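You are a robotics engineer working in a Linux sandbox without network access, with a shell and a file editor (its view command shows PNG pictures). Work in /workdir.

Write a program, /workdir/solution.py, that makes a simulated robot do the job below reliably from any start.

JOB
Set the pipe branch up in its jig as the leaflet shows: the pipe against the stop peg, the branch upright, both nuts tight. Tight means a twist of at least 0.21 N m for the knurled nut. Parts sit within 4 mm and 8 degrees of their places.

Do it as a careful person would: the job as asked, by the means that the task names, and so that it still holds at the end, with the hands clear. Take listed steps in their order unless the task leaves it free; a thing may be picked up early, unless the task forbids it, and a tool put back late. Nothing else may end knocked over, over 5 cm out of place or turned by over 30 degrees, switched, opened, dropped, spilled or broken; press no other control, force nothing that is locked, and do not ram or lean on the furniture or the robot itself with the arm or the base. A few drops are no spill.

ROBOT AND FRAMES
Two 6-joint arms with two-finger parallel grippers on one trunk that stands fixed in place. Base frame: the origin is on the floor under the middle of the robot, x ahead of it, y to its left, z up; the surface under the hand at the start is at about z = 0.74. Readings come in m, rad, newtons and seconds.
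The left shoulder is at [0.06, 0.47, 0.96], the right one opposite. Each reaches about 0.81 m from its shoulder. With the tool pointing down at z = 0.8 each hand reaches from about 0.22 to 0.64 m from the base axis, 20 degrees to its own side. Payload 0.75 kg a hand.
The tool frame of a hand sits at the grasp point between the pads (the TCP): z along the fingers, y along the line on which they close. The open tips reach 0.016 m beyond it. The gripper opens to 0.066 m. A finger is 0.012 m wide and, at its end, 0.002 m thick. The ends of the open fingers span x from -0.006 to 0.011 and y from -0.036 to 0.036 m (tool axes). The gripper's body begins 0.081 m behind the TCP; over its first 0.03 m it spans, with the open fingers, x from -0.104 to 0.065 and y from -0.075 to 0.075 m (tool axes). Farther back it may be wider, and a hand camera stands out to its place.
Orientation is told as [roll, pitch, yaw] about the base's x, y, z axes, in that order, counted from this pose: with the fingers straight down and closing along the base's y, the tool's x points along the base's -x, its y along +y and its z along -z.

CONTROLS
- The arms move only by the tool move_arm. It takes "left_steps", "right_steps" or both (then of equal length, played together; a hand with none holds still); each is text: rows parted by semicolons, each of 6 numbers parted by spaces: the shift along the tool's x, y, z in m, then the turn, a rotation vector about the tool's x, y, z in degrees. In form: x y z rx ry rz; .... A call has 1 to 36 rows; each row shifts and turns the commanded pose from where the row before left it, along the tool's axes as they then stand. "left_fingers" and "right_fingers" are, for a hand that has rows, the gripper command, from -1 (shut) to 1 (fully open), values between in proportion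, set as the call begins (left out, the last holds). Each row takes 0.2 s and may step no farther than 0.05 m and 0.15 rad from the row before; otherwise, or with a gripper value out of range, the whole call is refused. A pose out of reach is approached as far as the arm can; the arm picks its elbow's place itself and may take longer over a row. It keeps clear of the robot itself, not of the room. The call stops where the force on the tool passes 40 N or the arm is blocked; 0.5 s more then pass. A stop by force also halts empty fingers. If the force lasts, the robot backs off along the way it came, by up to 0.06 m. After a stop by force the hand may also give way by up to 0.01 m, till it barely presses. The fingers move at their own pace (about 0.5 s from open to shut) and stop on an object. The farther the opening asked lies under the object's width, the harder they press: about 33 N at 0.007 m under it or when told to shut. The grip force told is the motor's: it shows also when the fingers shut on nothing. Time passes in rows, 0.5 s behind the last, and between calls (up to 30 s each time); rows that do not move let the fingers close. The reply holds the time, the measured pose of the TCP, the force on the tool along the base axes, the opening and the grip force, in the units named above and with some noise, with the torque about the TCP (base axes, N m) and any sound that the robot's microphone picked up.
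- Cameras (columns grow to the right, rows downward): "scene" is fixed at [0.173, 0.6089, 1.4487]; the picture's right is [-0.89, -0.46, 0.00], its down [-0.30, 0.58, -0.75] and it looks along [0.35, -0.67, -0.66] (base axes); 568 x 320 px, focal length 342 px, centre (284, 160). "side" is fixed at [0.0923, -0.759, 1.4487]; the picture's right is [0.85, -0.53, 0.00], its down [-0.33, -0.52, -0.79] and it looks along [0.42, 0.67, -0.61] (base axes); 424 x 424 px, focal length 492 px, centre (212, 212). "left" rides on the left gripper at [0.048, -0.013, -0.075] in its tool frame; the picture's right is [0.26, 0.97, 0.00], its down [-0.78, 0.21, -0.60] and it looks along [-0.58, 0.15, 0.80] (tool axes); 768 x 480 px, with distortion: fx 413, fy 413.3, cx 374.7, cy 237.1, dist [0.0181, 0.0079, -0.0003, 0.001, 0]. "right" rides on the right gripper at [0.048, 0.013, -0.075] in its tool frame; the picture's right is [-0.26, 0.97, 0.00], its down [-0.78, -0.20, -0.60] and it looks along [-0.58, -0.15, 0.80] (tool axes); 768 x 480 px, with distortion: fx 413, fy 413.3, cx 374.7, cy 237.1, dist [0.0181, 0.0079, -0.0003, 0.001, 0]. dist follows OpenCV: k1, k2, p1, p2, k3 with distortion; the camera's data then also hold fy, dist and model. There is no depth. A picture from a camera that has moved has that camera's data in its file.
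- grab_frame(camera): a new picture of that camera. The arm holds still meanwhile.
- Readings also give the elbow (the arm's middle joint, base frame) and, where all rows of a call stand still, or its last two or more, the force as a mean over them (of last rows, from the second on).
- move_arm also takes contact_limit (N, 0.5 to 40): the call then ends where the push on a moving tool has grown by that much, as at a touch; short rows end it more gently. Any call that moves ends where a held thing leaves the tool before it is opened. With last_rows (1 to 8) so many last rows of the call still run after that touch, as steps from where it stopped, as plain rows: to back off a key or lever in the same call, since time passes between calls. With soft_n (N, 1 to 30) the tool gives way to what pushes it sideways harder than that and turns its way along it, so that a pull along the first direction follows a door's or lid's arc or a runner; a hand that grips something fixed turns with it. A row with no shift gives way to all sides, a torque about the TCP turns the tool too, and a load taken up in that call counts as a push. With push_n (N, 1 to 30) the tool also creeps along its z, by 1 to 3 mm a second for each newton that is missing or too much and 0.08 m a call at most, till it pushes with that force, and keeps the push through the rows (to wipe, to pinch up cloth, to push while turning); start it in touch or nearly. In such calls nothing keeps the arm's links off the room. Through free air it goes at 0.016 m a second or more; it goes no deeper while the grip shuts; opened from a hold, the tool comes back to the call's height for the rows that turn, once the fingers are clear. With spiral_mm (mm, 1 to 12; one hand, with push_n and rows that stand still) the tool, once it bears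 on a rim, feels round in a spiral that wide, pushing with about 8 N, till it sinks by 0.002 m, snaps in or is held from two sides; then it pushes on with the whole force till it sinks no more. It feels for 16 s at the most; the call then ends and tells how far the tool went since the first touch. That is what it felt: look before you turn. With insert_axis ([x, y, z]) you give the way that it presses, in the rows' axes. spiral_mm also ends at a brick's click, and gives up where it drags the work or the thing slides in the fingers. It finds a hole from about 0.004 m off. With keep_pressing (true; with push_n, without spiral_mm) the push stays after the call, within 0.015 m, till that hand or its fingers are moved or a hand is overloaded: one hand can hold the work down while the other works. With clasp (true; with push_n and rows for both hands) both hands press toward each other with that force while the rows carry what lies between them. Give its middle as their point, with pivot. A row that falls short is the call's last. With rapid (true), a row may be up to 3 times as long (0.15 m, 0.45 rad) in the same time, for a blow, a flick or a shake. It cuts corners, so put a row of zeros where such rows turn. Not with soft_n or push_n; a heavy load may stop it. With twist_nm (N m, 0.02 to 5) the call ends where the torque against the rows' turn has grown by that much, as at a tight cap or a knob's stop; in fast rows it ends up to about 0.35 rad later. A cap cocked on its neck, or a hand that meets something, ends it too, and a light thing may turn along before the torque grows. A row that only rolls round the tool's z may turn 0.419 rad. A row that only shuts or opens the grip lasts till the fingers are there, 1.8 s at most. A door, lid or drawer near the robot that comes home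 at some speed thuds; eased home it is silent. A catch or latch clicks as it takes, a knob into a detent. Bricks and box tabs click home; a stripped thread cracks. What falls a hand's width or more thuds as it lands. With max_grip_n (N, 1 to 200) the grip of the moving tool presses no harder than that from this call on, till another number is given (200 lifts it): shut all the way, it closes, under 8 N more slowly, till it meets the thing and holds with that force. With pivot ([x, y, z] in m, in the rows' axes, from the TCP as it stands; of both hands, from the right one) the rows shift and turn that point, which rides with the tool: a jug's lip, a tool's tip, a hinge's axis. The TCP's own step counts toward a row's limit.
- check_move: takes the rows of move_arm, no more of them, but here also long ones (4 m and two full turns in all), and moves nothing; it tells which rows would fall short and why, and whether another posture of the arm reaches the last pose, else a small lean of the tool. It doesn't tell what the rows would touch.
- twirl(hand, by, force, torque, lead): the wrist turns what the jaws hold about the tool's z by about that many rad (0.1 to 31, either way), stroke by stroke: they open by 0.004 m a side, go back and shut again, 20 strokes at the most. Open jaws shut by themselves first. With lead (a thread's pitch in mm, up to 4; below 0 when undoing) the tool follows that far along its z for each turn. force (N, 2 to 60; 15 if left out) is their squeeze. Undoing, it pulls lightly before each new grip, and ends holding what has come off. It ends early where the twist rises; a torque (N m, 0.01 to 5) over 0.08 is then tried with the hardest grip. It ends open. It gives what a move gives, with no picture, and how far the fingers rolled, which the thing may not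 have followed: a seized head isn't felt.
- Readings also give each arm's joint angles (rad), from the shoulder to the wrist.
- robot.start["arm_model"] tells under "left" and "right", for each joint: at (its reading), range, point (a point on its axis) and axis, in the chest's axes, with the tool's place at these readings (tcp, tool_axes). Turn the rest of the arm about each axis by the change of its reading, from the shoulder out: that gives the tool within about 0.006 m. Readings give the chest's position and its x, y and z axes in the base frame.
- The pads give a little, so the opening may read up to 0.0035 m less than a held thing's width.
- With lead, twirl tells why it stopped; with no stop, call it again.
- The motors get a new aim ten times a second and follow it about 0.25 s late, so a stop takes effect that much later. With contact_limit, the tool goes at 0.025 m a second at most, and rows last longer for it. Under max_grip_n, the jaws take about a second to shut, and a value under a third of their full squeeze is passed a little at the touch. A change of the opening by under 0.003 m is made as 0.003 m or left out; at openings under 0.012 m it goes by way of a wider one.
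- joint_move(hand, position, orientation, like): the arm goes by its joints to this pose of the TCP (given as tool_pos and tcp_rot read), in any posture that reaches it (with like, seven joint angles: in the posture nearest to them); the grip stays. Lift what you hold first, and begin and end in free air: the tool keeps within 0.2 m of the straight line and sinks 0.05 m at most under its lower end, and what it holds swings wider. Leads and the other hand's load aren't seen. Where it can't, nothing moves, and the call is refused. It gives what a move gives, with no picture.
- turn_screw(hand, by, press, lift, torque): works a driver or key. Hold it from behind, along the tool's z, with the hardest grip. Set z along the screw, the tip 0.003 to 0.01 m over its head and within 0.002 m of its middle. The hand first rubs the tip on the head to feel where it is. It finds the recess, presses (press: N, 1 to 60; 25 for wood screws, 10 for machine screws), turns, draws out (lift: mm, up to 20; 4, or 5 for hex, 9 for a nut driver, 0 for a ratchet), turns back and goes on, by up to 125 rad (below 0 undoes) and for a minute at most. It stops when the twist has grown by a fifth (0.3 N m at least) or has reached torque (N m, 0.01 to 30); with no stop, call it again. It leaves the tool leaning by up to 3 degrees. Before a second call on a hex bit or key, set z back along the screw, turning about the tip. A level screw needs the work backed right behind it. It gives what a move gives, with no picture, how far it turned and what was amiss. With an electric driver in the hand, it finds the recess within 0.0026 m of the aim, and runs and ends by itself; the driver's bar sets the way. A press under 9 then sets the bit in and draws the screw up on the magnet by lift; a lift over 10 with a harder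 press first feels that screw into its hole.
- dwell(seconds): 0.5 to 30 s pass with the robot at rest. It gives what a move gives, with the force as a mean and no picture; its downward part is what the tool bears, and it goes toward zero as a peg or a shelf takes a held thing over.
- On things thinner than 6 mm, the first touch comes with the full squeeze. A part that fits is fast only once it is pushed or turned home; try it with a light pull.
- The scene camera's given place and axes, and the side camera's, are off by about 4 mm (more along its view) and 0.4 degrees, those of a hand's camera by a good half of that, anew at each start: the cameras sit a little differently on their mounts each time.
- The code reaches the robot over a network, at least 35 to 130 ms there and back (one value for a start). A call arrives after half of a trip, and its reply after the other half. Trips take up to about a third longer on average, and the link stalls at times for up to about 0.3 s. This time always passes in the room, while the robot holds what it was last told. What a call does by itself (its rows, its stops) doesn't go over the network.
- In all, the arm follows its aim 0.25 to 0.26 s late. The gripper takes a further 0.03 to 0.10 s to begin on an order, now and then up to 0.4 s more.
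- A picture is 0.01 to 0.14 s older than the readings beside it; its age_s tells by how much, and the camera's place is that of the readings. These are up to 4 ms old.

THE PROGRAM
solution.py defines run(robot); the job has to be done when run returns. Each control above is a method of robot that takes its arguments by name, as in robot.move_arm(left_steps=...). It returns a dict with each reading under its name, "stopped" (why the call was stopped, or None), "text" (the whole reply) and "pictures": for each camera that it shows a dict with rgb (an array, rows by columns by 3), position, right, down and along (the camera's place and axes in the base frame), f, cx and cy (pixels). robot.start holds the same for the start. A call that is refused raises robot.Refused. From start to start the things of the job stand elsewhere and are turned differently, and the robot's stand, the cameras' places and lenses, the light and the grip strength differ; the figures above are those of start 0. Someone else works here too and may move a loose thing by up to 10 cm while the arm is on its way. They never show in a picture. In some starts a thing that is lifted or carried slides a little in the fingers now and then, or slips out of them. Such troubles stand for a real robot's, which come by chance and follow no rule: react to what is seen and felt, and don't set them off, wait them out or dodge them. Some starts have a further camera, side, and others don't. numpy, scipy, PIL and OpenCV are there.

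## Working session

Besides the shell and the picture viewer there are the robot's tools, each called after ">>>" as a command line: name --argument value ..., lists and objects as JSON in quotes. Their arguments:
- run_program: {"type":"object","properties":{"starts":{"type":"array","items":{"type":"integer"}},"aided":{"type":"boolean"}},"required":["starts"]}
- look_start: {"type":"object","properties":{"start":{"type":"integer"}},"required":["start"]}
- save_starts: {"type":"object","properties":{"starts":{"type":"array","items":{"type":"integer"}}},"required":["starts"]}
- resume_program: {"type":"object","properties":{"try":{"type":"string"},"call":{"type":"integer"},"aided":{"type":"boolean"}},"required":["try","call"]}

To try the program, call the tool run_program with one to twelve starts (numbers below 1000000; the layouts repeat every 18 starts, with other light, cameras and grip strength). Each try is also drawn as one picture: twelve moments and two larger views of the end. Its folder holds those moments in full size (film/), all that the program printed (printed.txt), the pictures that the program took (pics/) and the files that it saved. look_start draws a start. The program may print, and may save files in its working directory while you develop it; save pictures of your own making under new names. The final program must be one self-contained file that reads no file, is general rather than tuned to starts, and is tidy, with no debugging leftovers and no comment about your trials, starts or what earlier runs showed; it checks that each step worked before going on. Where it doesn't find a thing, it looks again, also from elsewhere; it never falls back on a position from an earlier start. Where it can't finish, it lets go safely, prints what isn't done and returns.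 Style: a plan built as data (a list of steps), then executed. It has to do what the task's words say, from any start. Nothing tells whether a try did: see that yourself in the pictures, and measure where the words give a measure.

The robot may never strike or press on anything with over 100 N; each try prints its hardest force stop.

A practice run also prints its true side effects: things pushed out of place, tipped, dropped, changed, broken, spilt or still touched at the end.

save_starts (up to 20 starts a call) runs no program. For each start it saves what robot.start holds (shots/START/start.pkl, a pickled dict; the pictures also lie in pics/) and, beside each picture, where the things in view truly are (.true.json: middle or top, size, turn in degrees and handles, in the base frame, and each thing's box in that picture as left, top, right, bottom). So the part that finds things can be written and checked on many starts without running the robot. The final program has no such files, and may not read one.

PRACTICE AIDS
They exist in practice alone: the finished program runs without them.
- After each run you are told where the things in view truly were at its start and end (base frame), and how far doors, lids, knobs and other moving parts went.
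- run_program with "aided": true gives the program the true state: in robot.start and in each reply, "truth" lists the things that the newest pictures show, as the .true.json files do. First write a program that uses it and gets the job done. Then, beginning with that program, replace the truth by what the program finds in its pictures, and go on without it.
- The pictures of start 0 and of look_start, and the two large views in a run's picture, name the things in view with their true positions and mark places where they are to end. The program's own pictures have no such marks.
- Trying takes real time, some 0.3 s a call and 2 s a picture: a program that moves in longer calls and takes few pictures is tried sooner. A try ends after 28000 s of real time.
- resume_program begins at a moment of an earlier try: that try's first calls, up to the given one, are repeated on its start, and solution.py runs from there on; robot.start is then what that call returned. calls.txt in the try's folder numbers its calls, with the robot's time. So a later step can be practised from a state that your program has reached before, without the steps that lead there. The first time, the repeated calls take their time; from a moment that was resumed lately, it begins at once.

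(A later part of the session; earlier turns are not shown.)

```bash
cd /workdir; ls; ls dev src; cat src/80_work.py
```

```text
dev
pics
runs
shots
solution.py
src
start0
v
dev:
built.py
dbg.py
e1.py
e10.py
e2.py
e3.py
e4.py
e5.py
e6.py
e7.py
e8.py
e9.py
ed.py
fitfinger.py
fitfinger2.py
geo.py
inspects.pkl
jigfits.pkl
jl.py
kfit.py
kin.py
l.sh
lib.py
logged.py
mask.py
mk.py
mont.py
ov.py
pm.py
rec.py
refit.py
s.sh
shapefit.py
sinks.py
solution_040.py
src_028
src_029
src_034
src_036
src_036pre
src_037
src_038
src_039
src_040
src_043
src_045
st.py
sv.py
t1.py
t10.py
t11.py
t12.py
t13.py
t14.py
t15.py
t16.py
t17.py
t18.py
t19.py
t2.py
t20.py
t21.py
t22.py
t23.py
t24.py
t25.py
t26.py
t27.py
t28.py
t29.py
t3.py
t30.py
t31.py
t32.py
t33.py
t34.py
t35.py
t36.py
t37.py
t38.py
t4.py
t40.py
t41.py
t42.py
t43.py
t44.py
t45.py
t5.py
t6.py
t7.py
t8.py
t9.py

src:
00_head.py
10_shapes.py
18_hand.py
20_things.py
25_belief.py
30_vision.py
40_arm.py
45_view.py
50_search.py
60_plan.py
70_bench.py
80_work.py
90_run.py


# ---------------------------------------------------------------- handling parts

PITCH = 1.25 * MM
TIGHT = 0.21        # the twist in N m that a tight nut withstands
TWISTS = (0.26, 0.26, 0.32, 0.32)       # what it is tried with, beyond the arm's own friction, each under a fresh grip


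@dataclass
class Step:
    """One part of the leaflet: its place on the jig, and how it goes there."""
    name: str
    kind: Kind
    place: np.ndarray
    entry: float = 0        # from how far above its landing it is guided, in mm
    on: str = None          # the loose part that guides it
    proud: float = 0        # how far above its place it lands, in mm
    aside: tuple = (0, 0, 0)        # from where it is brought up against a stop before it is lowered, in mm
    berth: float = 0        # the further room that the hand should leave round the jig there, in mm
    play: float = 3.2       # how far from its place it may be seen to sit, in mm
    finish: str = None      # what is done with it once it has landed, before the hand lets go
    sweeps: tuple = (0,)    # see Halt; the longest first


class Fitter(Bench):
    """Takes parts from the table to their places."""

    def __init__(self, robot, plan):
        super().__init__(robot)
        self.steps = {step.name: step for step in plan}
        self.parts = {step.name: Part(step.kind, step.place, self.belief) for step in plan}

    def seat(self, step):
        """A step's place, moved with the mouth of the part that guides it."""
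        if not step.on or self.parts[step.on] not in self.fitted:
            return step.place
        mouth = step.place[:3, 3] + step.entry * MM * UP
        moved = carry(self.parts[step.on].at @ inverse(self.steps[step.on].place), mouth * UP)
        return shift(*(moved - mouth) * [1, 1, 0]) @ step.place

    # planning

    def resting_places(self, step, around):
        """Halts at which a part can be put down to take it by another grip or with the other hand."""
        kind, ground = step.kind, around.plus(self.jig)
        if kind is PIPE:
            clear_of_stop = at_mm(*2 * np.array(step.aside)) @ step.place
            return [Halt(clear_of_stop @ roll, self.jig, around, 0.03) for roll in ROLLS[1:]]
        spots = table_grid(FRONT + self.base.value[:2, 3], 0.02).reshape(-1, 2)
        free = cv2.distanceTransform((ground.heights < 4 * MM).astype(np.uint8), cv2.DIST_L2, 5) * CELL
        room = np.minimum(free[Ground.cells(spots)], 0.09)
        middle = carry(self.base.value, (0.36, 0, 0))[:2]
        halts = []
        for wanted in (middle, middle + (-0.04, -0.12), middle + (-0.04, 0.12)):
            spot = spots[(np.linalg.norm(spots - wanted, axis=1) - 3 * room).argmin()]
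            for number, rest in enumerate(kind.rests):
                centred = shift(*-carry(rest, kind.shape.middle)[:2]) @ rest
                turned = 1 if kind.round and lean(rest) % np.pi < 0.1 else 12
                for at in shift(*spot) @ turns(turned) @ centred:
                    if ground.depth(carry(at, kind.shape.skin), 15 * MM) < 2 * MM:
                        halts.append(Halt(at, self.jig, around, cost=0.5 + 2 * (number > 0)))
        return halts

    def surroundings(self, part, views):
        near = Ground.of_views(views, self.bodies() + [part.body], top=0.06)
        sunk = min(carry(part.at, part.kind.shape.skin)[:, 2].min(), 0)
        return Halt(shift(z=-sunk) @ part.at, self.jig, self.clutter.without(part.body).plus(near))

    def choose(self, part, step, start, shunned, direct=True):
        """The next transfer on a part's way to its place."""
        rise, seen = (step.entry + step.proud) * MM + 0.03, self.clutter.without(part.body)
        if step.berth:
            seen = seen.plus(Ground(self.jig.wider(step.berth * MM) + step.berth * MM))
        ends = [Halt(self.seat(step), self.jig, seen, rise, sweep, rank) for rank, sweep in enumerate(step.sweeps)]
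        if self.threaded(part, step):
            return first_transfer(self.arms, part.kind, ends[-1], ends)
        transfer = first_transfer(self.arms, part.kind, start, ends, (), shunned, direct)
        if transfer is None or transfer.cost > TRANSFER + 1:
            between = self.resting_places(step, start.seen)
            transfer = first_transfer(self.arms, part.kind, start, ends, between, shunned, direct)
        return transfer

    def hemmed_in(self, step):
        """Whether a step's part stands where the parts that go in before it would bar the way to it."""
        before = takewhile(lambda other: other is not step, self.steps.values())
        built = self.jig.plus(Ground.of_bodies([(other.kind.shape, other.place) for other in before]))
        for lead in self.leads(step.kind, self.overview, self.work_area, step.kind.rests[:1])[:1]:
            seen = self.clutter.without((step.kind.shape, lead))
            now, later = (min(Halt(lead, jig, seen).grip_costs(arm, step.kind).min() for arm in self.arms)
                          for jig in (self.jig, built))
            return later > now + 3
        return False

    # picking up

    def glance(self, arm, part):
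        """Looks once more at a part that the hand is nearing."""
        self.belief.fade(part.guess, 1, lying_doubt(part.kind, part.at, 0.2))
        if not self.look(arm, part)[0].good:
            raise Trouble(f"the {part.kind.name} is no longer where it was")

    def swivel(self, part, start):
        """Pushes one end of a long part that no grip suits, so that it points more at the nearer shoulder."""
        arm = min(self.arms, key=lambda a: np.linalg.norm(a.outwards(part.at[:3, 3])))
        cost, hand, way = best_push(arm, part.kind, start)
        if part.kind not in (STRAP, VEE) or abs(start.at[2, 2]) < 0.9 or np.isinf(cost):
            raise Trouble(f"no hand can take the {part.kind.name} to its place")
        self.travel(arm, shift(z=0.035) @ hand @ shift(z=-0.02), 0.03)
        self.glance(arm, part)
        hand = shift(*(part.at - start.at)[:2, 3]) @ hand
        arm.set_fingers(0)
        arm.hover(hand, 8 * MM)
        arm.creep(hand, TIP[:3, 3], 1.5 * MM)
        arm.glide(way @ hand, pace=0.003)
        arm.glide(shift(z=0.01) @ arm.hand @ shift(z=-0.04))
        self.clutter = self.clutter.without(part.body)

    def pick(self, part, transfer):
        arm, grip = transfer.arm, transfer.grip
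        self.travel(arm, part.at @ grip @ shift(z=-STAND_OFF), opening_for(transfer.width))
        self.glance(arm, part)
        arm.glide(part.at @ grip @ shift(z=-0.03))
        self.glance(arm, part)
        hand = part.at @ grip
        arm.hover(hand, 6 * MM)
        arm.creep(hand, PINCH[:3, 3], 1.1 * MM)
        slip = step_of(inverse(arm.hand @ PINCH) @ hand @ PINCH) * [1, 0, 1, 0, 1, 0]
        arm.width = transfer.width
        arm.set_fingers(0)
        if not arm.gripping:
            raise Trouble(f"the fingers did not close on the {part.kind.name}")
        self.clutter = self.clutter.without(part.body)
        held = PINCH @ nudge(slip) @ inverse(grip @ PINCH)
        unsure = doubt([1.2, 0.4, 1.2], [1.5, 2.5, 1.5], inverse(held) @ PINCH)
        self.belief.reset(part.guess, held, unsure)
        part.holder, arm.load = arm, part
        arm.lift(transfer.start.rise)
        self.check_load(arm)

    def sees_load(self, arm, *others):
        """Learns anew how the part sits in the fingers, where it may have slid, and where other parts are."""
        part = arm.load
        pinch, roll = inverse(part.guess.value) @ PINCH, doubt(0, [5 * (part.kind is PIPE), 0, 0])
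        for millimetres, degrees in (*SLIDES, SLIDES[-1]):
            self.belief.fade(part.guess, 1, doubt(millimetres, degrees, pinch) + roll)
            if self.look(arm, *others, part)[-1].plain:
                return True
        return False

    def check_load(self, arm, *others):
        if not (arm.gripping and self.sees_load(arm, *others)):
            raise Trouble(f"the {arm.load.kind.name} is not to be seen in the fingers")

    # putting down

    def engaged(self, arm, goal, entry):
        """The pose of the hand at which its load has just begun to engage on its way to a goal."""
        return shift(z=entry - MM) @ goal @ inverse(arm.load.guess.value)

    def bring(self, arm, goal, entry, base=(), aside=np.zeros(3)):
        """Brings the load to just above where it begins to engage; goal() is the pose at which it is to end."""
        above = shift(*aside + 0.03 * UP) @ self.engaged(arm, goal(), entry)
        if np.hypot(*(above @ PINCH - arm.hand @ PINCH)[:2, 3]) < 0.02 and arm.load.kind is PIPE:
            arm.glide(above, pace=0.008)
        else:
            self.travel(arm, above)
        self.check_load(arm, *base)
        if self.jig.depth(carry(goal() @ inverse(arm.load.guess.value), HAND_POINTS), 0) > 0:
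            raise Trouble(f"the {arm.load.kind.name} has swung too far in the fingers")
        arm.hover(self.engaged(arm, goal(), entry), 12 * MM, aside)
        self.check_load(arm, *base)
        arm.creep(self.engaged(arm, goal(), entry), arm.load.guess.value[:3, 3], (0.6 if entry else 1.0) * MM, 3.5 * MM)

    def sink(self, arm, goal, entry, firmly=False):
        """Lowers the load till it bears; where it hangs above its goal, stirs it to find the way in."""
        shifts, stirs = 3 * firmly, [2, 3, 4, 5][:2 + 2 * firmly]
        for _ in range(60):
            foot, height = arm.load.guess.value[:3, 3], (arm.load.at - goal)[2, 3]
            aside, _, turns = arm.miss(self.engaged(arm, goal, entry), foot)
            guided, bearing = height < entry - 2.5 * MM, arm.force[2] > LIGHT
            askew = entry and lean(inverse(goal) @ arm.load.at) > 8 * DEG
            if not arm.gripping or askew or height < -6 * MM or (bearing and height < 2 * MM):
                return
            if guided and arm.force[2] < (FIRM if firmly else 1.5 * LIGHT):
                arm.push(foot, -np.clip(height, 2 * MM, 4 * MM) * UP, ALL_JOINTS)
            elif not guided and not bearing:
                arm.lower(2 * MM, 0.7 * turns * (aside > 0.7 * MM))
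            elif not guided and shifts and aside > 0.5 * MM:
                shifts -= 1
                arm.inch(turns)
            elif stirs and (guided or firmly):
                arm.stir(foot, stirs.pop(0) * MM)
            else:
                return
            if arm.force[2] > LIGHT and (arm.load.at - goal)[2, 3] > 2 * MM:
                self.sees_load(arm)

    def ease(self, arm):
        """Takes the push off what the hand bears on."""
        if arm.lag[2] < 2 * MM:
            arm.inch(arm.dip(arm.lag[2] - 4 * MM))

    def unload(self, arm):
        part = arm.load
        if part:
            self.belief.reset(part.guess, part.at, doubt(1.2, 2))
            part.holder = arm.load = None

    def let_go(self, arm):
        """Opens the fingers as far as there is room, and backs off."""
        self.ease(arm)
        self.unload(arm)
        ground, opening = self.jig.plus(self.clutter), opening_for(arm.width)
        wider = min(opening + 12 * MM, WIDEST)
        if ground.depth(carry(arm.hand, finger_points(wider)), 3 * MM) < -MM:
            opening = wider
        arm.set_fingers(max(opening, min(arm.opening + 10 * MM, WIDEST)))
        arm.glide(arm.hand @ shift(z=-0.03), pace=0.006)
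        arm.glide(shift(z=0.01) @ arm.hand @ shift(z=-0.03))

    def set_down(self, arm, goal):
        part = arm.load
        self.bring(arm, lambda: goal, 0)
        self.sink(arm, goal, 0)
        self.let_go(arm)
        if goal[2, 3] < PIPE_AXIS * MM / 2:
            self.clutter = self.clutter.plus(Ground.of_bodies([part.body]))

    def insert(self, part, step, transfer):
        arm, entry = transfer.arm, step.entry * MM
        twin = inverse(transfer.end.at) @ transfer.goal
        base = [self.parts[step.on]] if step.on else []

        def goal():
            sight = unit((arm.hand @ arm.mount.value)[:3, 2] * [1, 1, 0])
            return shift(*farther * MM * sight) @ at_mm(z=step.proud) @ self.seat(step) @ twin

        # A single camera errs most along its line of sight, so later tries aim a little to either side on it.
        for farther in (0, 0, 0.8, -0.8, 1.5, -1.5):
            for guide in base:
                self.belief.fade(guide.guess, 1, doubt([0.8, 0.8, 0.2], 1))
            self.bring(arm, goal, entry, base, np.array(step.aside) * MM)
            with suppress(Trouble):
                self.sink(arm, goal(), entry, firmly=entry > 0 and not base)
            self.check_load(arm)
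            height = (part.at - goal())[2, 3]
            if height < 6 * MM and (height < 0.4 * entry or not entry):
                break
            arm.lift(max(entry + 0.02 - height, 0.01), pace=0.004)
        else:
            raise Trouble(f"the {step.name} does not go into its place")
        if step.finish:
            getattr(self, step.finish)(part, step, transfer)
        self.let_go(arm)

    # finishing touches

    def steer(self, arm, place, least, most, pushes):
        """Pushes the load that has landed, and the loose parts under it, till it is seen within bounds of a place."""
        self.ease(arm)
        for _ in range(pushes):
            off = (arm.load.at - place)[:2, 3] / MM
            way = np.r_[np.clip(off, least, most) - off, 0]
            if not way.any():
                return
            with suppress(Trouble):
                arm.push(arm.load.guess.value[:3, 3], unit(way) * min(0.6 + 0.7 * np.linalg.norm(way), 1.4) * MM)
            self.sees_load(arm)

    def plumb(self, part, step, transfer):
        """Sets the branch upright over its place."""
        self.steer(transfer.arm, step.place, (-0.5, -0.6), (0.5, 0.6), 9)

    def slide(self, part, step, transfer):
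        """Slides the pipe along its vees till it bears on the peg, held itself or by the saddle that engages it."""
        self.steer(transfer.arm, step.place, (-np.inf, -1.5), (np.inf, 0.2), 18)

    def screw(self, part, step, transfer):
        """Turns a nut down its stud, stroke by stroke, till fresh grips can no longer turn it."""
        arm, axis = transfer.arm, step.place[:3, 3]
        stroke = -2 * np.pi * transfer.end.sweep / len(part.kind.twins)
        height, angle, stalls, running = part.at[2, 3] - axis[2], 0.0, 0, []
        self.ease(arm)
        self.unload(arm)
        for count in range(int(14 * MM / PITCH * 2 * np.pi / -stroke)):
            hand = shift(z=height) @ transfer.goal @ transfer.grip
            arm.check(arm.circle(hand, axis, angle, 0, opening_for(transfer.width)))
            if count % 4 == 0 or angle > 0.9 * stroke:
                self.belief.reset(part.guess, shift(z=height) @ step.place, doubt([0.3, 0.3, 1.5], [1, 1, 0]))
                if self.look(arm, part)[0].good:
                    height = max(part.at[2, 3] - axis[2], 0)
            if stalls >= len(TWISTS):
                return
            arm.creep(hand, PINCH[:3, 3], 2.5 * MM)
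            seated, twist = height < 1.5 * MM, TWISTS[int(stalls)]
            stopped = arm.circle(shift(z=-1.5 * MM) @ hand, axis, 0, max(stroke, -0.6) if stalls else stroke, 0,
                                 0.005 if seated else 0.015, twist_nm=twist)
            if not arm.gripping:
                break
            angle = heading(arm.hand @ inverse(hand))
            height = max(height + PITCH * angle / (2 * np.pi), 0)
            running += [] if stopped else [arm.moment[2]]
            withstood = "torque" in stopped if stopped else running[-1] > np.median(running) + TIGHT
            stalls += seated * (1 if withstood else 0.5 * (twist > TWISTS[0]))      # the fingers may slip at the last
        raise Trouble(f"the {step.name} does not screw down")

    def threaded(self, part, step):
        """Whether a nut has caught its thread."""
        off = (part.at - step.place)[:3, 3]
        return step.finish == "screw" and np.hypot(*off[:2]) < 3 * MM and abs(off[2]) < (step.proud + 3) * MM

    def screw_on(self, part, step, transfer):
        """Takes a fresh hold of a nut that is on its thread, and goes on screwing."""
        arm = transfer.arm
        hand = shift(z=(part.at - step.place)[2, 3]) @ transfer.goal @ transfer.grip
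        self.travel(arm, hand @ shift(z=-STAND_OFF), opening_for(transfer.width))
        self.glance(arm, part)
        arm.width = transfer.width
        arm.glide(hand @ shift(z=-0.012), pace=0.008)
        self.screw(part, step, transfer)
        self.let_go(arm)

    # one step of the leaflet

    def in_place(self, part, step, share=1.0):
        distance, angle = part.kind.misfit(part.at, step.place)
        return distance < share * step.play * MM and angle < share * 6.5 * DEG

    def seen_in_place(self, step, views=None):
        """Whether a step's part shows in its place, in these views or in close ones from two sides."""
        part = self.parts[step.name]
        self.belief.fade(part.guess, 1, doubt(1.5, 2))
        views = views or self.study(self.seat(step)[:3, 3], 0.2)
        return self.shown(part, views) > 0.56 and self.in_place(part, step)

    def sits(self, part, step):
        """Looks whether a part that has just been let go is in its place."""
        if part.kind is SADDLE:
            self.belief.fade(part.guess, 1, doubt(0, [0, 0, 10]))
            return self.seen_in_place(step, self.side_views(part))
        return self.look(self.active, part)[0].good and self.in_place(part, step, 0.7) or self.seen_in_place(step)

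    def secure_guide(self, step):
        """Looks afresh at the loose part that guides a step's part, and puts it back if it has left its place."""
        guide = self.steps.get(step.on)
        if guide and guide.on and not self.seen_in_place(guide):
            self.fitted.remove(self.parts[guide.name])
            self.chart()
            self.do(guide)

    def put_back(self, arm, origin, hand):
        """Takes the load back to where it lay when the hand, at that pose, picked it up."""
        skin = arm.load.kind.shape.skin
        with suppress(Trouble):
            arm.lift(0.03, pace=0.006)
        swung = hand @ arm.load.guess.value
        swung = shift(z=carry(origin, skin)[:, 2].min() - carry(swung, skin)[:, 2].min()) @ swung
        for goal in (origin, origin, swung):
            with suppress(Trouble):
                if arm.holding and self.jig.depth(carry(arm.load.at, skin), 0) < MM:
                    self.set_down(arm, goal)

    def free_hand(self, origin, hand):
        """Frees the working hand after trouble; a load that cannot be put back is set down where it is."""
        arm = self.active
        with suppress(Trouble):
            arm.set_fingers(None)
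        if arm.holding:
            self.put_back(arm, origin, hand)
            if not arm.load:
                return
        with suppress(Trouble):
            if arm.holding:
                self.sink(arm, shift(z=origin[2, 3] - arm.load.at[2, 3]) @ arm.load.at, 0)
        with suppress(Trouble):
            self.let_go(arm)

    def advance(self, part, step, shunned, early):
        """Takes a part one stage on its way; tells whether that was the last."""
        views = self.find(part)
        if self.in_place(part, step) and step.finish != "screw":
            return True
        start = self.surroundings(part, views)
        transfer = self.choose(part, step, start, shunned, not early)
        if transfer is None:
            self.swivel(part, start)
            return False
        origin = part.at
        try:
            if self.threaded(part, step):
                self.screw_on(part, step, transfer)
            elif transfer.final:
                self.pick(part, transfer)
                self.insert(part, step, transfer)
            else:
                self.pick(part, transfer)
                self.set_down(transfer.arm, transfer.goal)
        except Exception:
            shunned.append(origin @ transfer.grip)
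            self.free_hand(origin, shunned[-1])
            raise
        return early or transfer.final

    def do(self, step, early=False):
        """Puts a step's part in its place, or, early, only where it can be had later."""
        part, shunned, trouble = self.parts[step.name], [], f"the {step.name} does not stay in its place"
        for _ in range(14):
            try:
                if not early:
                    self.secure_guide(step)
                if not self.advance(part, step, shunned, early):
                    continue
                if early:
                    return
                if self.sits(part, step):
                    self.fitted.append(part)
                    return self.chart()
            except Trouble as error:
                trouble = error
        raise GiveUp(trouble)

    def review(self):
        """Looks the work over and names the steps not done; a part in its place vouches for the one it hides."""
        views = self.study(PIPE_AXIS * MM * UP, 0.33) if self.fitted else []
        done, borne_out = [], set()
        for step in reversed(self.steps.values()):
            if self.parts[step.name] in self.fitted and (step.name in borne_out or self.seen_in_place(step, views)
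                                                         or self.seen_in_place(step)):
                done.append(step.name)
                borne_out.add(step.on)
        return [name for name in self.steps if name not in done]

    def withdraw(self):
        """Takes both hands clear of the work."""
        for arm in self.arms:
            for _ in range(3):
                with suppress(Trouble):
                    self.park(arm)
                    break
```

```bash
cd /workdir; cat src/90_run.py; cat src/40_arm.py; diff -r dev/src_045 src
```

```text
# ---------------------------------------------------------------- the leaflet

STRAP_TOP = HEEL_TOP + 10.2
THREAD = 7.8        # how far above the strap a nut meets its thread
PIPE_Y = -0.6       # the middle of the pipe when its end bears on the peg
SADDLE_FOOT = PIPE_AXIS + PIPE_RADIUS - 8.1
BRANCH_FOOT = SADDLE_FOOT + 16.3


def strap(name, y):
    return Step(name, STRAP, at_mm(STUD_X - 2.5, y, HEEL_TOP + 0.4), STUD_TOP - HEEL_TOP)


def nut(name, y):
    return Step(name, NUT, at_mm(STUD_X, y, STRAP_TOP), STUD_TOP - STRAP_TOP - THREAD, proud=THREAD,
                finish="screw", sweeps=(5, 4, 3, 2))


PLAN = [
    Step("right vee block", VEE, at_mm(0, -DOWEL_Y, PLATE_TOP), 15),
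    Step("left vee block", VEE, at_mm(0, DOWEL_Y, PLATE_TOP), 15),
    Step("stop peg", PEG, at_mm(0, PEG_Y, PLATE_TOP - 14), 14),
    Step("pipe", PIPE, at_mm(0, PIPE_Y, PIPE_AXIS) @ rot_z(90 * DEG), aside=(0, 5, 0), berth=6, play=2,
         finish="slide"),
    Step("saddle", SADDLE, at_mm(0, PIPE_Y, SADDLE_FOOT) @ rot_z(90 * DEG), 8.2, on="pipe", finish="slide"),
    strap("right strap", -STUD_Y),
    strap("left strap", STUD_Y),
    nut("right nut", -STUD_Y),
    nut("left nut", STUD_Y),
    Step("branch pipe", BRANCH, at_mm(0, PIPE_Y, BRANCH_FOOT), 13.6, on="saddle", finish="plumb"),
    Step("flange", FLANGE, at_mm(0, PIPE_Y, BRANCH_FOOT + 48), 12, on="branch pipe", finish="plumb"),
]


def begin(fitter):
    """Finds the jig, and frees the parts that the work would hem in."""
    for arm in fitter.arms:
        arm.settle()
    fitter.withdraw()
    if not any(fitter.survey(aside * DEG) for aside in (0, 35, -35)):
        raise GiveUp("the jig is not in sight")
    for step in PLAN:
        if fitter.hemmed_in(step):
            with suppress(GiveUp):
                fitter.do(step, early=True)


def run(robot):
    fitter = Fitter(robot, PLAN)
    try:
        begin(fitter)
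        for step in PLAN:
            fitter.do(step)
    except Exception as reason:
        print(f"Stopped: {reason}.")
    missing = fitter.review()
    fitter.withdraw()
    print(f"Not done: {', '.join(missing)}." if missing else "The pipe branch is set up in its jig.")


# ---------------------------------------------------------------- the arms

UPPER_ARM, ELBOW_BEND, FOREARM, HAND = 0.30585, 11.227 * DEG, 0.3, 0.1998
SHOULDER = np.array([0.06, 0.47, 0.96])
TOOL_DOWN = pose(np.diag([-1.0, 1.0, -1.0]))
JOINTS_LOW = np.array([-0.9, -1.2, 0.52, -2.6, 0.17, -2.97])
JOINTS_HIGH = np.array([1.9, 1.19, 2.75, 2.6, 2.1, 2.97])
OFFSET_SPREAD = np.array([1.0, 0.6, 0.6, 2.5, 1.3, 4.5]) * DEG
SLACK = doubt(0.6, 0.15, at_mm(z=-100))
# Forces on the tool that the joints' friction alone does not explain: a light push, a firm one, and a block.
LIGHT, FIRM, BLOCKED = 5.5, 16, np.array([24, 24, 12])
# Near full stretch a small move of the elbow needs the shoulder to turn back through its wide band of friction.
ALL_JOINTS, BUT_ELBOW = [0, 1, 2, 3, 4, 5], [0, 1, 3, 4, 5]


class Trouble(Exception):
    """Something did not go as planned."""


def burdens(q, mass):
    """Measures of how hard the arm's weight and a load of so many kg pull on the shoulder and on the elbow."""
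    _, shoulder, elbow, forearm, wrist, _ = np.moveaxis(q, -1, 0)
    slope = shoulder + elbow
    upper, fore = UPPER_ARM * np.sin(shoulder + ELBOW_BEND), FOREARM * np.sin(slope)
    hand = HAND * (np.cos(wrist) * np.sin(slope) + np.sin(wrist) * np.cos(forearm) * np.cos(slope))
    return upper + 0.56 * fore + 0.19 * hand + 0.69 * mass * (upper + fore + hand), mass * (fore + hand)


def reserve(q, mass):
    """By how much more the shoulder's command may lead it in a lift before its motor has no more to give."""
    return 0.063 - 0.092 * burdens(q, mass)[0]


class Arm:
    """One arm. Its joints are told as they read, its poses as they truly are in the world."""

    def __init__(self, robot, name, belief, base):
        self.robot, self.name, self.belief, self.base = robot, name, belief, base
        self.sign = 1 if name == "right" else -1
        self.shoulder = SHOULDER * [1, -self.sign, 1]
        self.offsets = belief.add(np.zeros(6), np.diag(OFFSET_SPREAD ** 2))
        self.slack = belief.add(np.eye(4), SLACK)
        self.joints = None
        self.read(robot.start)
        self.command, self.aim = self.joints, self.told      # what it was last told, in its joints and as a pose
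        self.told_mount = inverse(self.told) @ Picture(robot.start["pictures"][name]).told
        self.mount = belief.add(self.told_mount, doubt([2, 2, 3.5], 0.25))
        self.wood = None            # the colour of the table in its camera
        self.calibrated = False
        self.load = None            # the part that the fingers hold, ...
        self.width = WIDEST         # ... and its width between them

    # kinematics

    def frames(self, q):
        """The frames of the six joints and of the tool, in the base frame."""
        s = self.sign
        waist = shift(*self.shoulder) @ rot_z(s * q[0])
        elbow = waist @ rot_y(q[1] + ELBOW_BEND) @ shift(z=UPPER_ARM) @ rot_y(q[2] - ELBOW_BEND - np.pi / 2)
        wrist = elbow @ shift(FOREARM) @ rot_x(s * q[3])
        tool = wrist @ rot_y(q[4]) @ rot_x(s * q[5]) @ shift(HAND) @ rot_y(np.pi / 2)
        return waist, elbow, wrist, tool

    def forward(self, q):
        return self.frames(q)[-1]

    def jacobian(self, q):
        """The step of the tool, in its own frame, for a small turn of each joint."""
        waist, elbow, wrist, tool = self.frames(q)
        axes = ((waist, 5, self.sign), (waist, 4, 1), (elbow, 4, 1), (wrist, 3, self.sign), (wrist, 4, 1),
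                (tool, 5, self.sign))
        return np.array([sign * adjoint(inverse(tool) @ frame)[:, k] for frame, k, sign in axes]).T

    def backward(self, tools):
        """The joints that put the tool at these poses in the base frame; NaN out of reach."""
        rot = tools[..., :3, :3]
        x, y, z = np.moveaxis(tools[..., :3, 3] - HAND * rot[..., 2] - self.shoulder, -1, 0)
        cosine = (x * x + y * y + z * z - UPPER_ARM ** 2 - FOREARM ** 2) / (2 * UPPER_ARM * FOREARM)
        bend = np.arccos(np.where(abs(cosine) <= 1, cosine, np.nan))
        waist = np.arctan2(y, x)
        upper = np.arctan2(np.hypot(x, y), z) - np.arctan2(FOREARM * np.sin(bend), UPPER_ARM + FOREARM * cosine)
        slope = upper + bend
        along = np.stack([np.sin(slope) * np.cos(waist), np.sin(slope) * np.sin(waist), np.cos(slope)], -1)
        aside = np.stack([-np.sin(waist), np.cos(waist), 0 * waist], -1)
        n = np.stack([along, aside, np.cross(along, aside)], -2) @ rot
        return np.stack([self.sign * waist, upper - ELBOW_BEND, bend + ELBOW_BEND,
                         self.sign * np.arctan2(n[..., 1, 2], -n[..., 2, 2]), np.arccos(np.clip(n[..., 0, 2], -1, 1)),
                         self.sign * np.arctan2(n[..., 0, 1], -n[..., 0, 0])], -1)

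    def joints_for(self, hands):
        return self.backward(inverse(self.base.value) @ hands @ inverse(self.slack.value)) - self.offsets.value

    def hand_at(self, joints):
        return self.base.value @ self.forward(joints + self.offsets.value) @ self.slack.value

    @property
    def hand(self):
        return self.hand_at(self.joints)

    def outwards(self, point):
        """The level way from the shoulder to a point of the world."""
        return (point - carry(self.base.value, self.shoulder)) * [1, 1, 0]

    def room(self, hands):
        """How far the joints stay inside their working range at these poses; below zero outside."""
        q = self.joints_for(hands)
        return np.nan_to_num(np.minimum(q - JOINTS_LOW, JOINTS_HIGH - q).min(-1), nan=-1)

    @property
    def mass(self):
        return self.load.kind.mass if self.load else 0.0

    def leads(self, q):
        """How far each joint's command leads it while it turns down, and up, against friction and gravity."""
        shoulder, elbow = burdens(q, self.mass)
        return 1e-3 * np.array([[-3, -13 - 92 * shoulder, -14.5 - 27 * elbow, -3.5, -5, -3.5],
                                [3, 7 - 31 * shoulder, 0.5 - 27 * elbow, 4, 4, 4.5]])

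    # readings

    def read(self, reply):
        key = self.name + "_"
        rot = Rotation.from_euler("xyz", reply[key + "tcp_rot"]).as_matrix()
        self.told = pose(rot, reply[key + "tool_pos"]) @ TOOL_DOWN
        self.opening = reply[key + "gripper_width"]
        self.force = np.array(reply[key + "force"])
        self.moment = np.array(reply[key + "moment"])
        self.arrive(np.delete(reply[key + "joint angles"], 2))

    @property
    def gripping(self):
        return -5 * MM < self.opening - self.width < 3 * MM

    @property
    def holding(self):
        return self.load is not None and self.gripping

    def arrive(self, joints):
        """Takes on a new posture, in which less is known of the arm's slack."""
        if self.joints is not None:
            kept = np.exp(-np.sqrt(np.abs(joints - self.joints).max() / 0.3))
            self.slack.value = nudge(kept * step_of(self.slack.value))
            self.belief.fade(self.slack, kept, (1 - kept ** 2) * SLACK)
        self.joints = joints

    # motion

    def send(self, path, fingers=None, **options):
        """Commands a path of joints, a row for each; returns why it was stopped, if it was."""
        if fingers is not None:
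            options[self.name + "_fingers"] = float(np.clip(2 * fingers / WIDEST - 1, -1, 1))
        for first in range(0, len(path), 36):
            rows, aim = [], self.aim
            for command in path[first:first + 36]:
                step = step_of(inverse(aim) @ self.forward(command))
                row = np.r_[step[:3].round(4), (step[3:] / DEG).round(2)]
                aim = aim @ nudge(row * [1, 1, 1, DEG, DEG, DEG])
                rows.append(" ".join(f"{value:.4f}" for value in row))
            try:
                reply = self.robot.move_arm(**{self.name + "_steps": "; ".join(rows)}, **options)
            except self.robot.Refused as refusal:
                return str(refusal)
            stopped = self.accept(reply, command, aim)
            if stopped:
                self.settle()
                return stopped
        return None

    def order(self, command):
        """Commands a nearby posture outright, free of the small errors that rows add up."""
        aim = self.forward(command)
        angles = Rotation.from_matrix((aim @ TOOL_DOWN)[:3, :3]).as_euler("xyz")
        reply = self.robot.joint_move(hand=self.name, position=aim[:3, 3].tolist(), orientation=angles.tolist(),
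                                      like=np.insert(command, 2, 0).tolist())
        return self.accept(reply, command, aim)

    def accept(self, reply, command, aim):
        self.read(reply)
        stopped = reply["stopped"]
        if not stopped and ("out of reach" in reply["text"] or (self.told - aim)[2, 3] > 0.03):
            stopped = "it does not get where it is told to"
        self.command, self.aim = (self.joints, self.told) if stopped else (command, aim)
        return stopped

    def settle(self):
        """Gives the arm a known command that keeps it where it is."""
        with suppress(self.robot.Refused):
            self.order(self.joints + self.leads(self.joints).mean(0))

    def check(self, stopped):
        if stopped:
            raise Trouble(f"the {self.name} arm was stopped: {stopped}")

    def move(self, path, **options):
        self.check(self.send(path, **options))

    def set_fingers(self, opening):
        self.move([self.command] * 4, fingers=opening)

    @property
    def lag(self):
        """From the tool to where it is commanded to be."""
        return (self.aim - self.told)[:3, 3]

    # long moves

    def commands_for(self, path):
        """The commands that lead the joints along a path."""
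        if not np.abs(np.diff([self.joints, *path], axis=0)).max() < 1.5:
            raise Trouble("the way is out of reach")
        commands = [self.command]
        lead, moved = self.command - self.joints, np.zeros(6)
        for before, joints in zip([self.joints, *path], path):
            moved = np.clip(moved + joints - before, -0.005, 0.005)
            down, up = self.leads(joints)
            lead = np.where(moved > 0.003, up, np.where(moved < -0.003, down, np.clip(lead, down, up)))
            commands.append(joints + lead)
        return np.array(commands)

    def rows_for(self, a, b, pace):
        step = step_of(inverse(self.forward(a)) @ self.forward(b))
        return max(np.linalg.norm(step[:3]) / pace, np.linalg.norm(step[3:]) / min(0.13, 6 * pace + 0.02),
                   np.abs(b - a).max() / 0.2, (a - b)[1] / max(2 * reserve(a - self.leads(a)[0], self.mass), 0.006))

    def paced(self, path, pace):
        """Rows for a path of the joints that start and stop softly, at a pace in metres a row."""
        commands = self.commands_for(path)
        length = np.r_[0, np.cumsum([self.rows_for(a, b, pace) + 1e-6 for a, b in zip(commands, commands[1:])])]
        count = int(length[-1] + 2.7)
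        steps = np.minimum(np.minimum(np.arange(1, count + 1), np.arange(count, 0, -1) - 0.3) / 2, 1)
        marks = np.cumsum(steps) / steps.sum() * length[-1]
        return np.array([np.interp(marks, length, column) for column in commands.T]).T

    def path_through(self, stops):
        """Straight in the joints from each posture to the next."""
        return np.vstack([np.linspace(a, b, int(np.abs(b - a).max() / 0.04) + 5)[1:]
                          for a, b in zip([self.joints, *stops], stops)])

    def swing(self, stops, **options):
        self.move(self.paced(self.path_through(stops), 0.035), **options)

    def glide(self, goal, pace=0.015):
        """Takes the hand straight to a pose."""
        start = self.hand
        step = step_of(inverse(start) @ goal)
        count = int(max(np.linalg.norm(step[:3]) / 0.004, np.linalg.norm(step[3:]) / 0.03)) + 1
        hands = np.array([start @ nudge(step * (k + 1) / count) for k in range(count)])
        self.move(self.paced(self.joints_for(hands), pace))

    def lift(self, height, pace=0.01):
        goal = shift(z=height) @ self.hand
        for _ in range(3):
            self.glide(goal, pace)
            if (goal - self.hand)[2, 3] < 0.35 * height:
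                return
        raise Trouble(f"the {self.name} arm cannot lift its load")

    def circle(self, hand, axis, first, last, fingers, pace=0.015, **options):
        """Sets the fingers, then takes a pose of the hand round an upright axis from one angle to another."""
        angles = np.linspace(first, last, int(abs(last - first) / 0.04) + 2)[1:]
        path = self.paced(self.joints_for(np.array([about(axis, angle) @ hand for angle in angles])), pace)
        return self.send(np.vstack([self.command, self.command, path]), fingers, **options)

    def hover(self, goal, height, aside=np.zeros(3)):
        """Takes the hand so far above and aside of a nearby pose that it can get there without the elbow."""
        joints = self.joints_for(goal) - self.dip(height) + self.turns_for(PINCH[:3, 3], aside)
        try:
            stopped = self.order(self.commands_for([joints])[-1])
        except self.robot.Refused:
            stopped = self.send(self.paced([joints], 0.01))
        self.check(stopped)

    # small moves, of a point key that is given in the hand's frame

    def slope(self, key):
        """How the point shifts and the hand turns in the world for a small turn of each joint."""
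        return adjoint(pose(self.hand[:3, :3]) @ shift(*-key)) @ self.jacobian(self.joints + self.offsets.value)

    def turns_for(self, key, way, twist=np.zeros(3), joints=BUT_ELBOW):
        """The turns of some joints that shift the point that way, and twist the hand as far as they can."""
        weights, turns = np.repeat([1, 0.03], 3), np.zeros(6)
        turns[joints] = np.linalg.lstsq(weights[:, None] * self.slope(key)[:, joints], weights * np.r_[way, twist])[0]
        return turns

    def dip(self, depth):
        """The turn of the shoulder that lowers the hand so far."""
        return np.eye(6)[1] * depth / np.hypot(*(self.told[:3, 3] - self.shoulder)[:2])

    def miss(self, goal, key, twisting=False):
        """How far the hand is aside of a pose and above it, and the turns that would leave only a dip to it.

        Unless twisting, they mend no more of the hand's attitude than a heading that has strayed.
        """
        hand = self.hand
        twist = step_of(goal @ inverse(hand))[3:]
        if not twisting:
            twist = (twist - np.clip(twist, -0.7 * DEG, 0.7 * DEG)) * UP
        turns = self.turns_for(key, carry(goal, key) - carry(hand, key), twist)
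        height, turns[1] = turns[1] / self.dip(1)[1], 0
        return np.linalg.norm(self.slope(key)[:2] @ turns), height, turns

    def inch(self, turns):
        """Turns the joints' command slowly."""
        step = self.jacobian(self.joints) @ turns
        count = int(max(np.linalg.norm(step[:3]) / (1.2 * MM), np.linalg.norm(step[3:]) / 0.006)) + 1
        self.move(np.linspace(self.command, self.command + turns, count + 1)[1:])

    def lower(self, depth, turns):
        """Dips the hand while other joints turn, first taking up what the shoulder's friction would swallow."""
        idle = (self.joints + self.leads(self.joints)[1] - self.command)[1] - 0.008
        self.inch(turns + self.dip(depth) + np.eye(6)[1] * max(idle, 0) * (depth > 0))

    def push(self, key, way, joints=BUT_ELBOW):
        self.inch(self.turns_for(key, way, joints=joints))

    def stir(self, key, radius):
        """Takes the command once round a level circle, and back to its middle."""
        angles = np.linspace(0, 2.5 * np.pi, 21)[1:]
        reach = radius * np.minimum(np.minimum(np.arange(1, 21), np.arange(19, -1, -1)) / 3, 1)
        self.move([self.command + self.turns_for(key, carry(rot_z(a), (r, 0, 0))) for r, a in zip(reach, angles)])

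    def creep(self, goal, key, within, above=0.0):
        """Lines the hand up over a pose and lowers it till it is so far above, in small steps."""
        free_lag = self.lag
        for count in range(16):
            aside, height, turns = self.miss(goal, key, count < 2)
            height -= above
            held_back = np.hypot(*(self.lag - free_lag)[:2]) > 8 * MM
            if (aside < within or held_back) and height < within + 0.3 * above + 0.4 * MM:
                return
            if (np.r_[np.abs(self.force[:2]), self.force[2]] > BLOCKED).any():
                raise Trouble(f"something is in the way of the {self.name} hand")
            on_line = aside < 2 * within + 0.25 * height
            depth = np.clip(0.7 * height + 0.3 * MM, 0, 6 * MM) * on_line
            self.lower(depth, 0.85 * turns * (aside > 0.7 * within))
diff -r dev/src_045/80_work.py src/80_work.py
259,261c259,260
<     def plumb(self, part, step, transfer, free=(1, 1, 0)):
<         """Moves the load that has landed, and with it the loose parts under it, into the line of its place."""
<         arm = transfer.arm
---
>     def steer(self, arm, place, least, most, pushes):
>         """Pushes the load that has landed, and the loose parts under it, till it is seen within bounds of a place."""
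263,265c262,265
<         for _ in range(9):
<             aside = (step.place - part.at)[:3, 3] * free
<             if np.linalg.norm(aside) < 0.6 * MM:
---
>         for _ in range(pushes):
>             off = (arm.load.at - place)[:2, 3] / MM
>             way = np.r_[np.clip(off, least, most) - off, 0]
>             if not way.any():
268c268
<                 arm.push(part.guess.value[:3, 3], 0.7 * unit(aside) * np.clip(np.linalg.norm(aside), MM, 2 * MM))
---
>                 arm.push(arm.load.guess.value[:3, 3], unit(way) * min(0.6 + 0.7 * np.linalg.norm(way), 1.4) * MM)
270a271,274
>     def plumb(self, part, step, transfer):
>         """Sets the branch upright over its place."""
>         self.steer(transfer.arm, step.place, (-0.5, -0.6), (0.5, 0.6), 9)
> 
272,273c276,277
<         """Slides the pipe along its vees up to the peg, held itself or by the saddle that engages it."""
<         self.plumb(part, step, transfer, (0, 1, 0))
---
>         """Slides the pipe along its vees till it bears on the peg, held itself or by the saddle that engages it."""
>         self.steer(transfer.arm, step.place, (-np.inf, -1.5), (np.inf, 0.2), 18)
```

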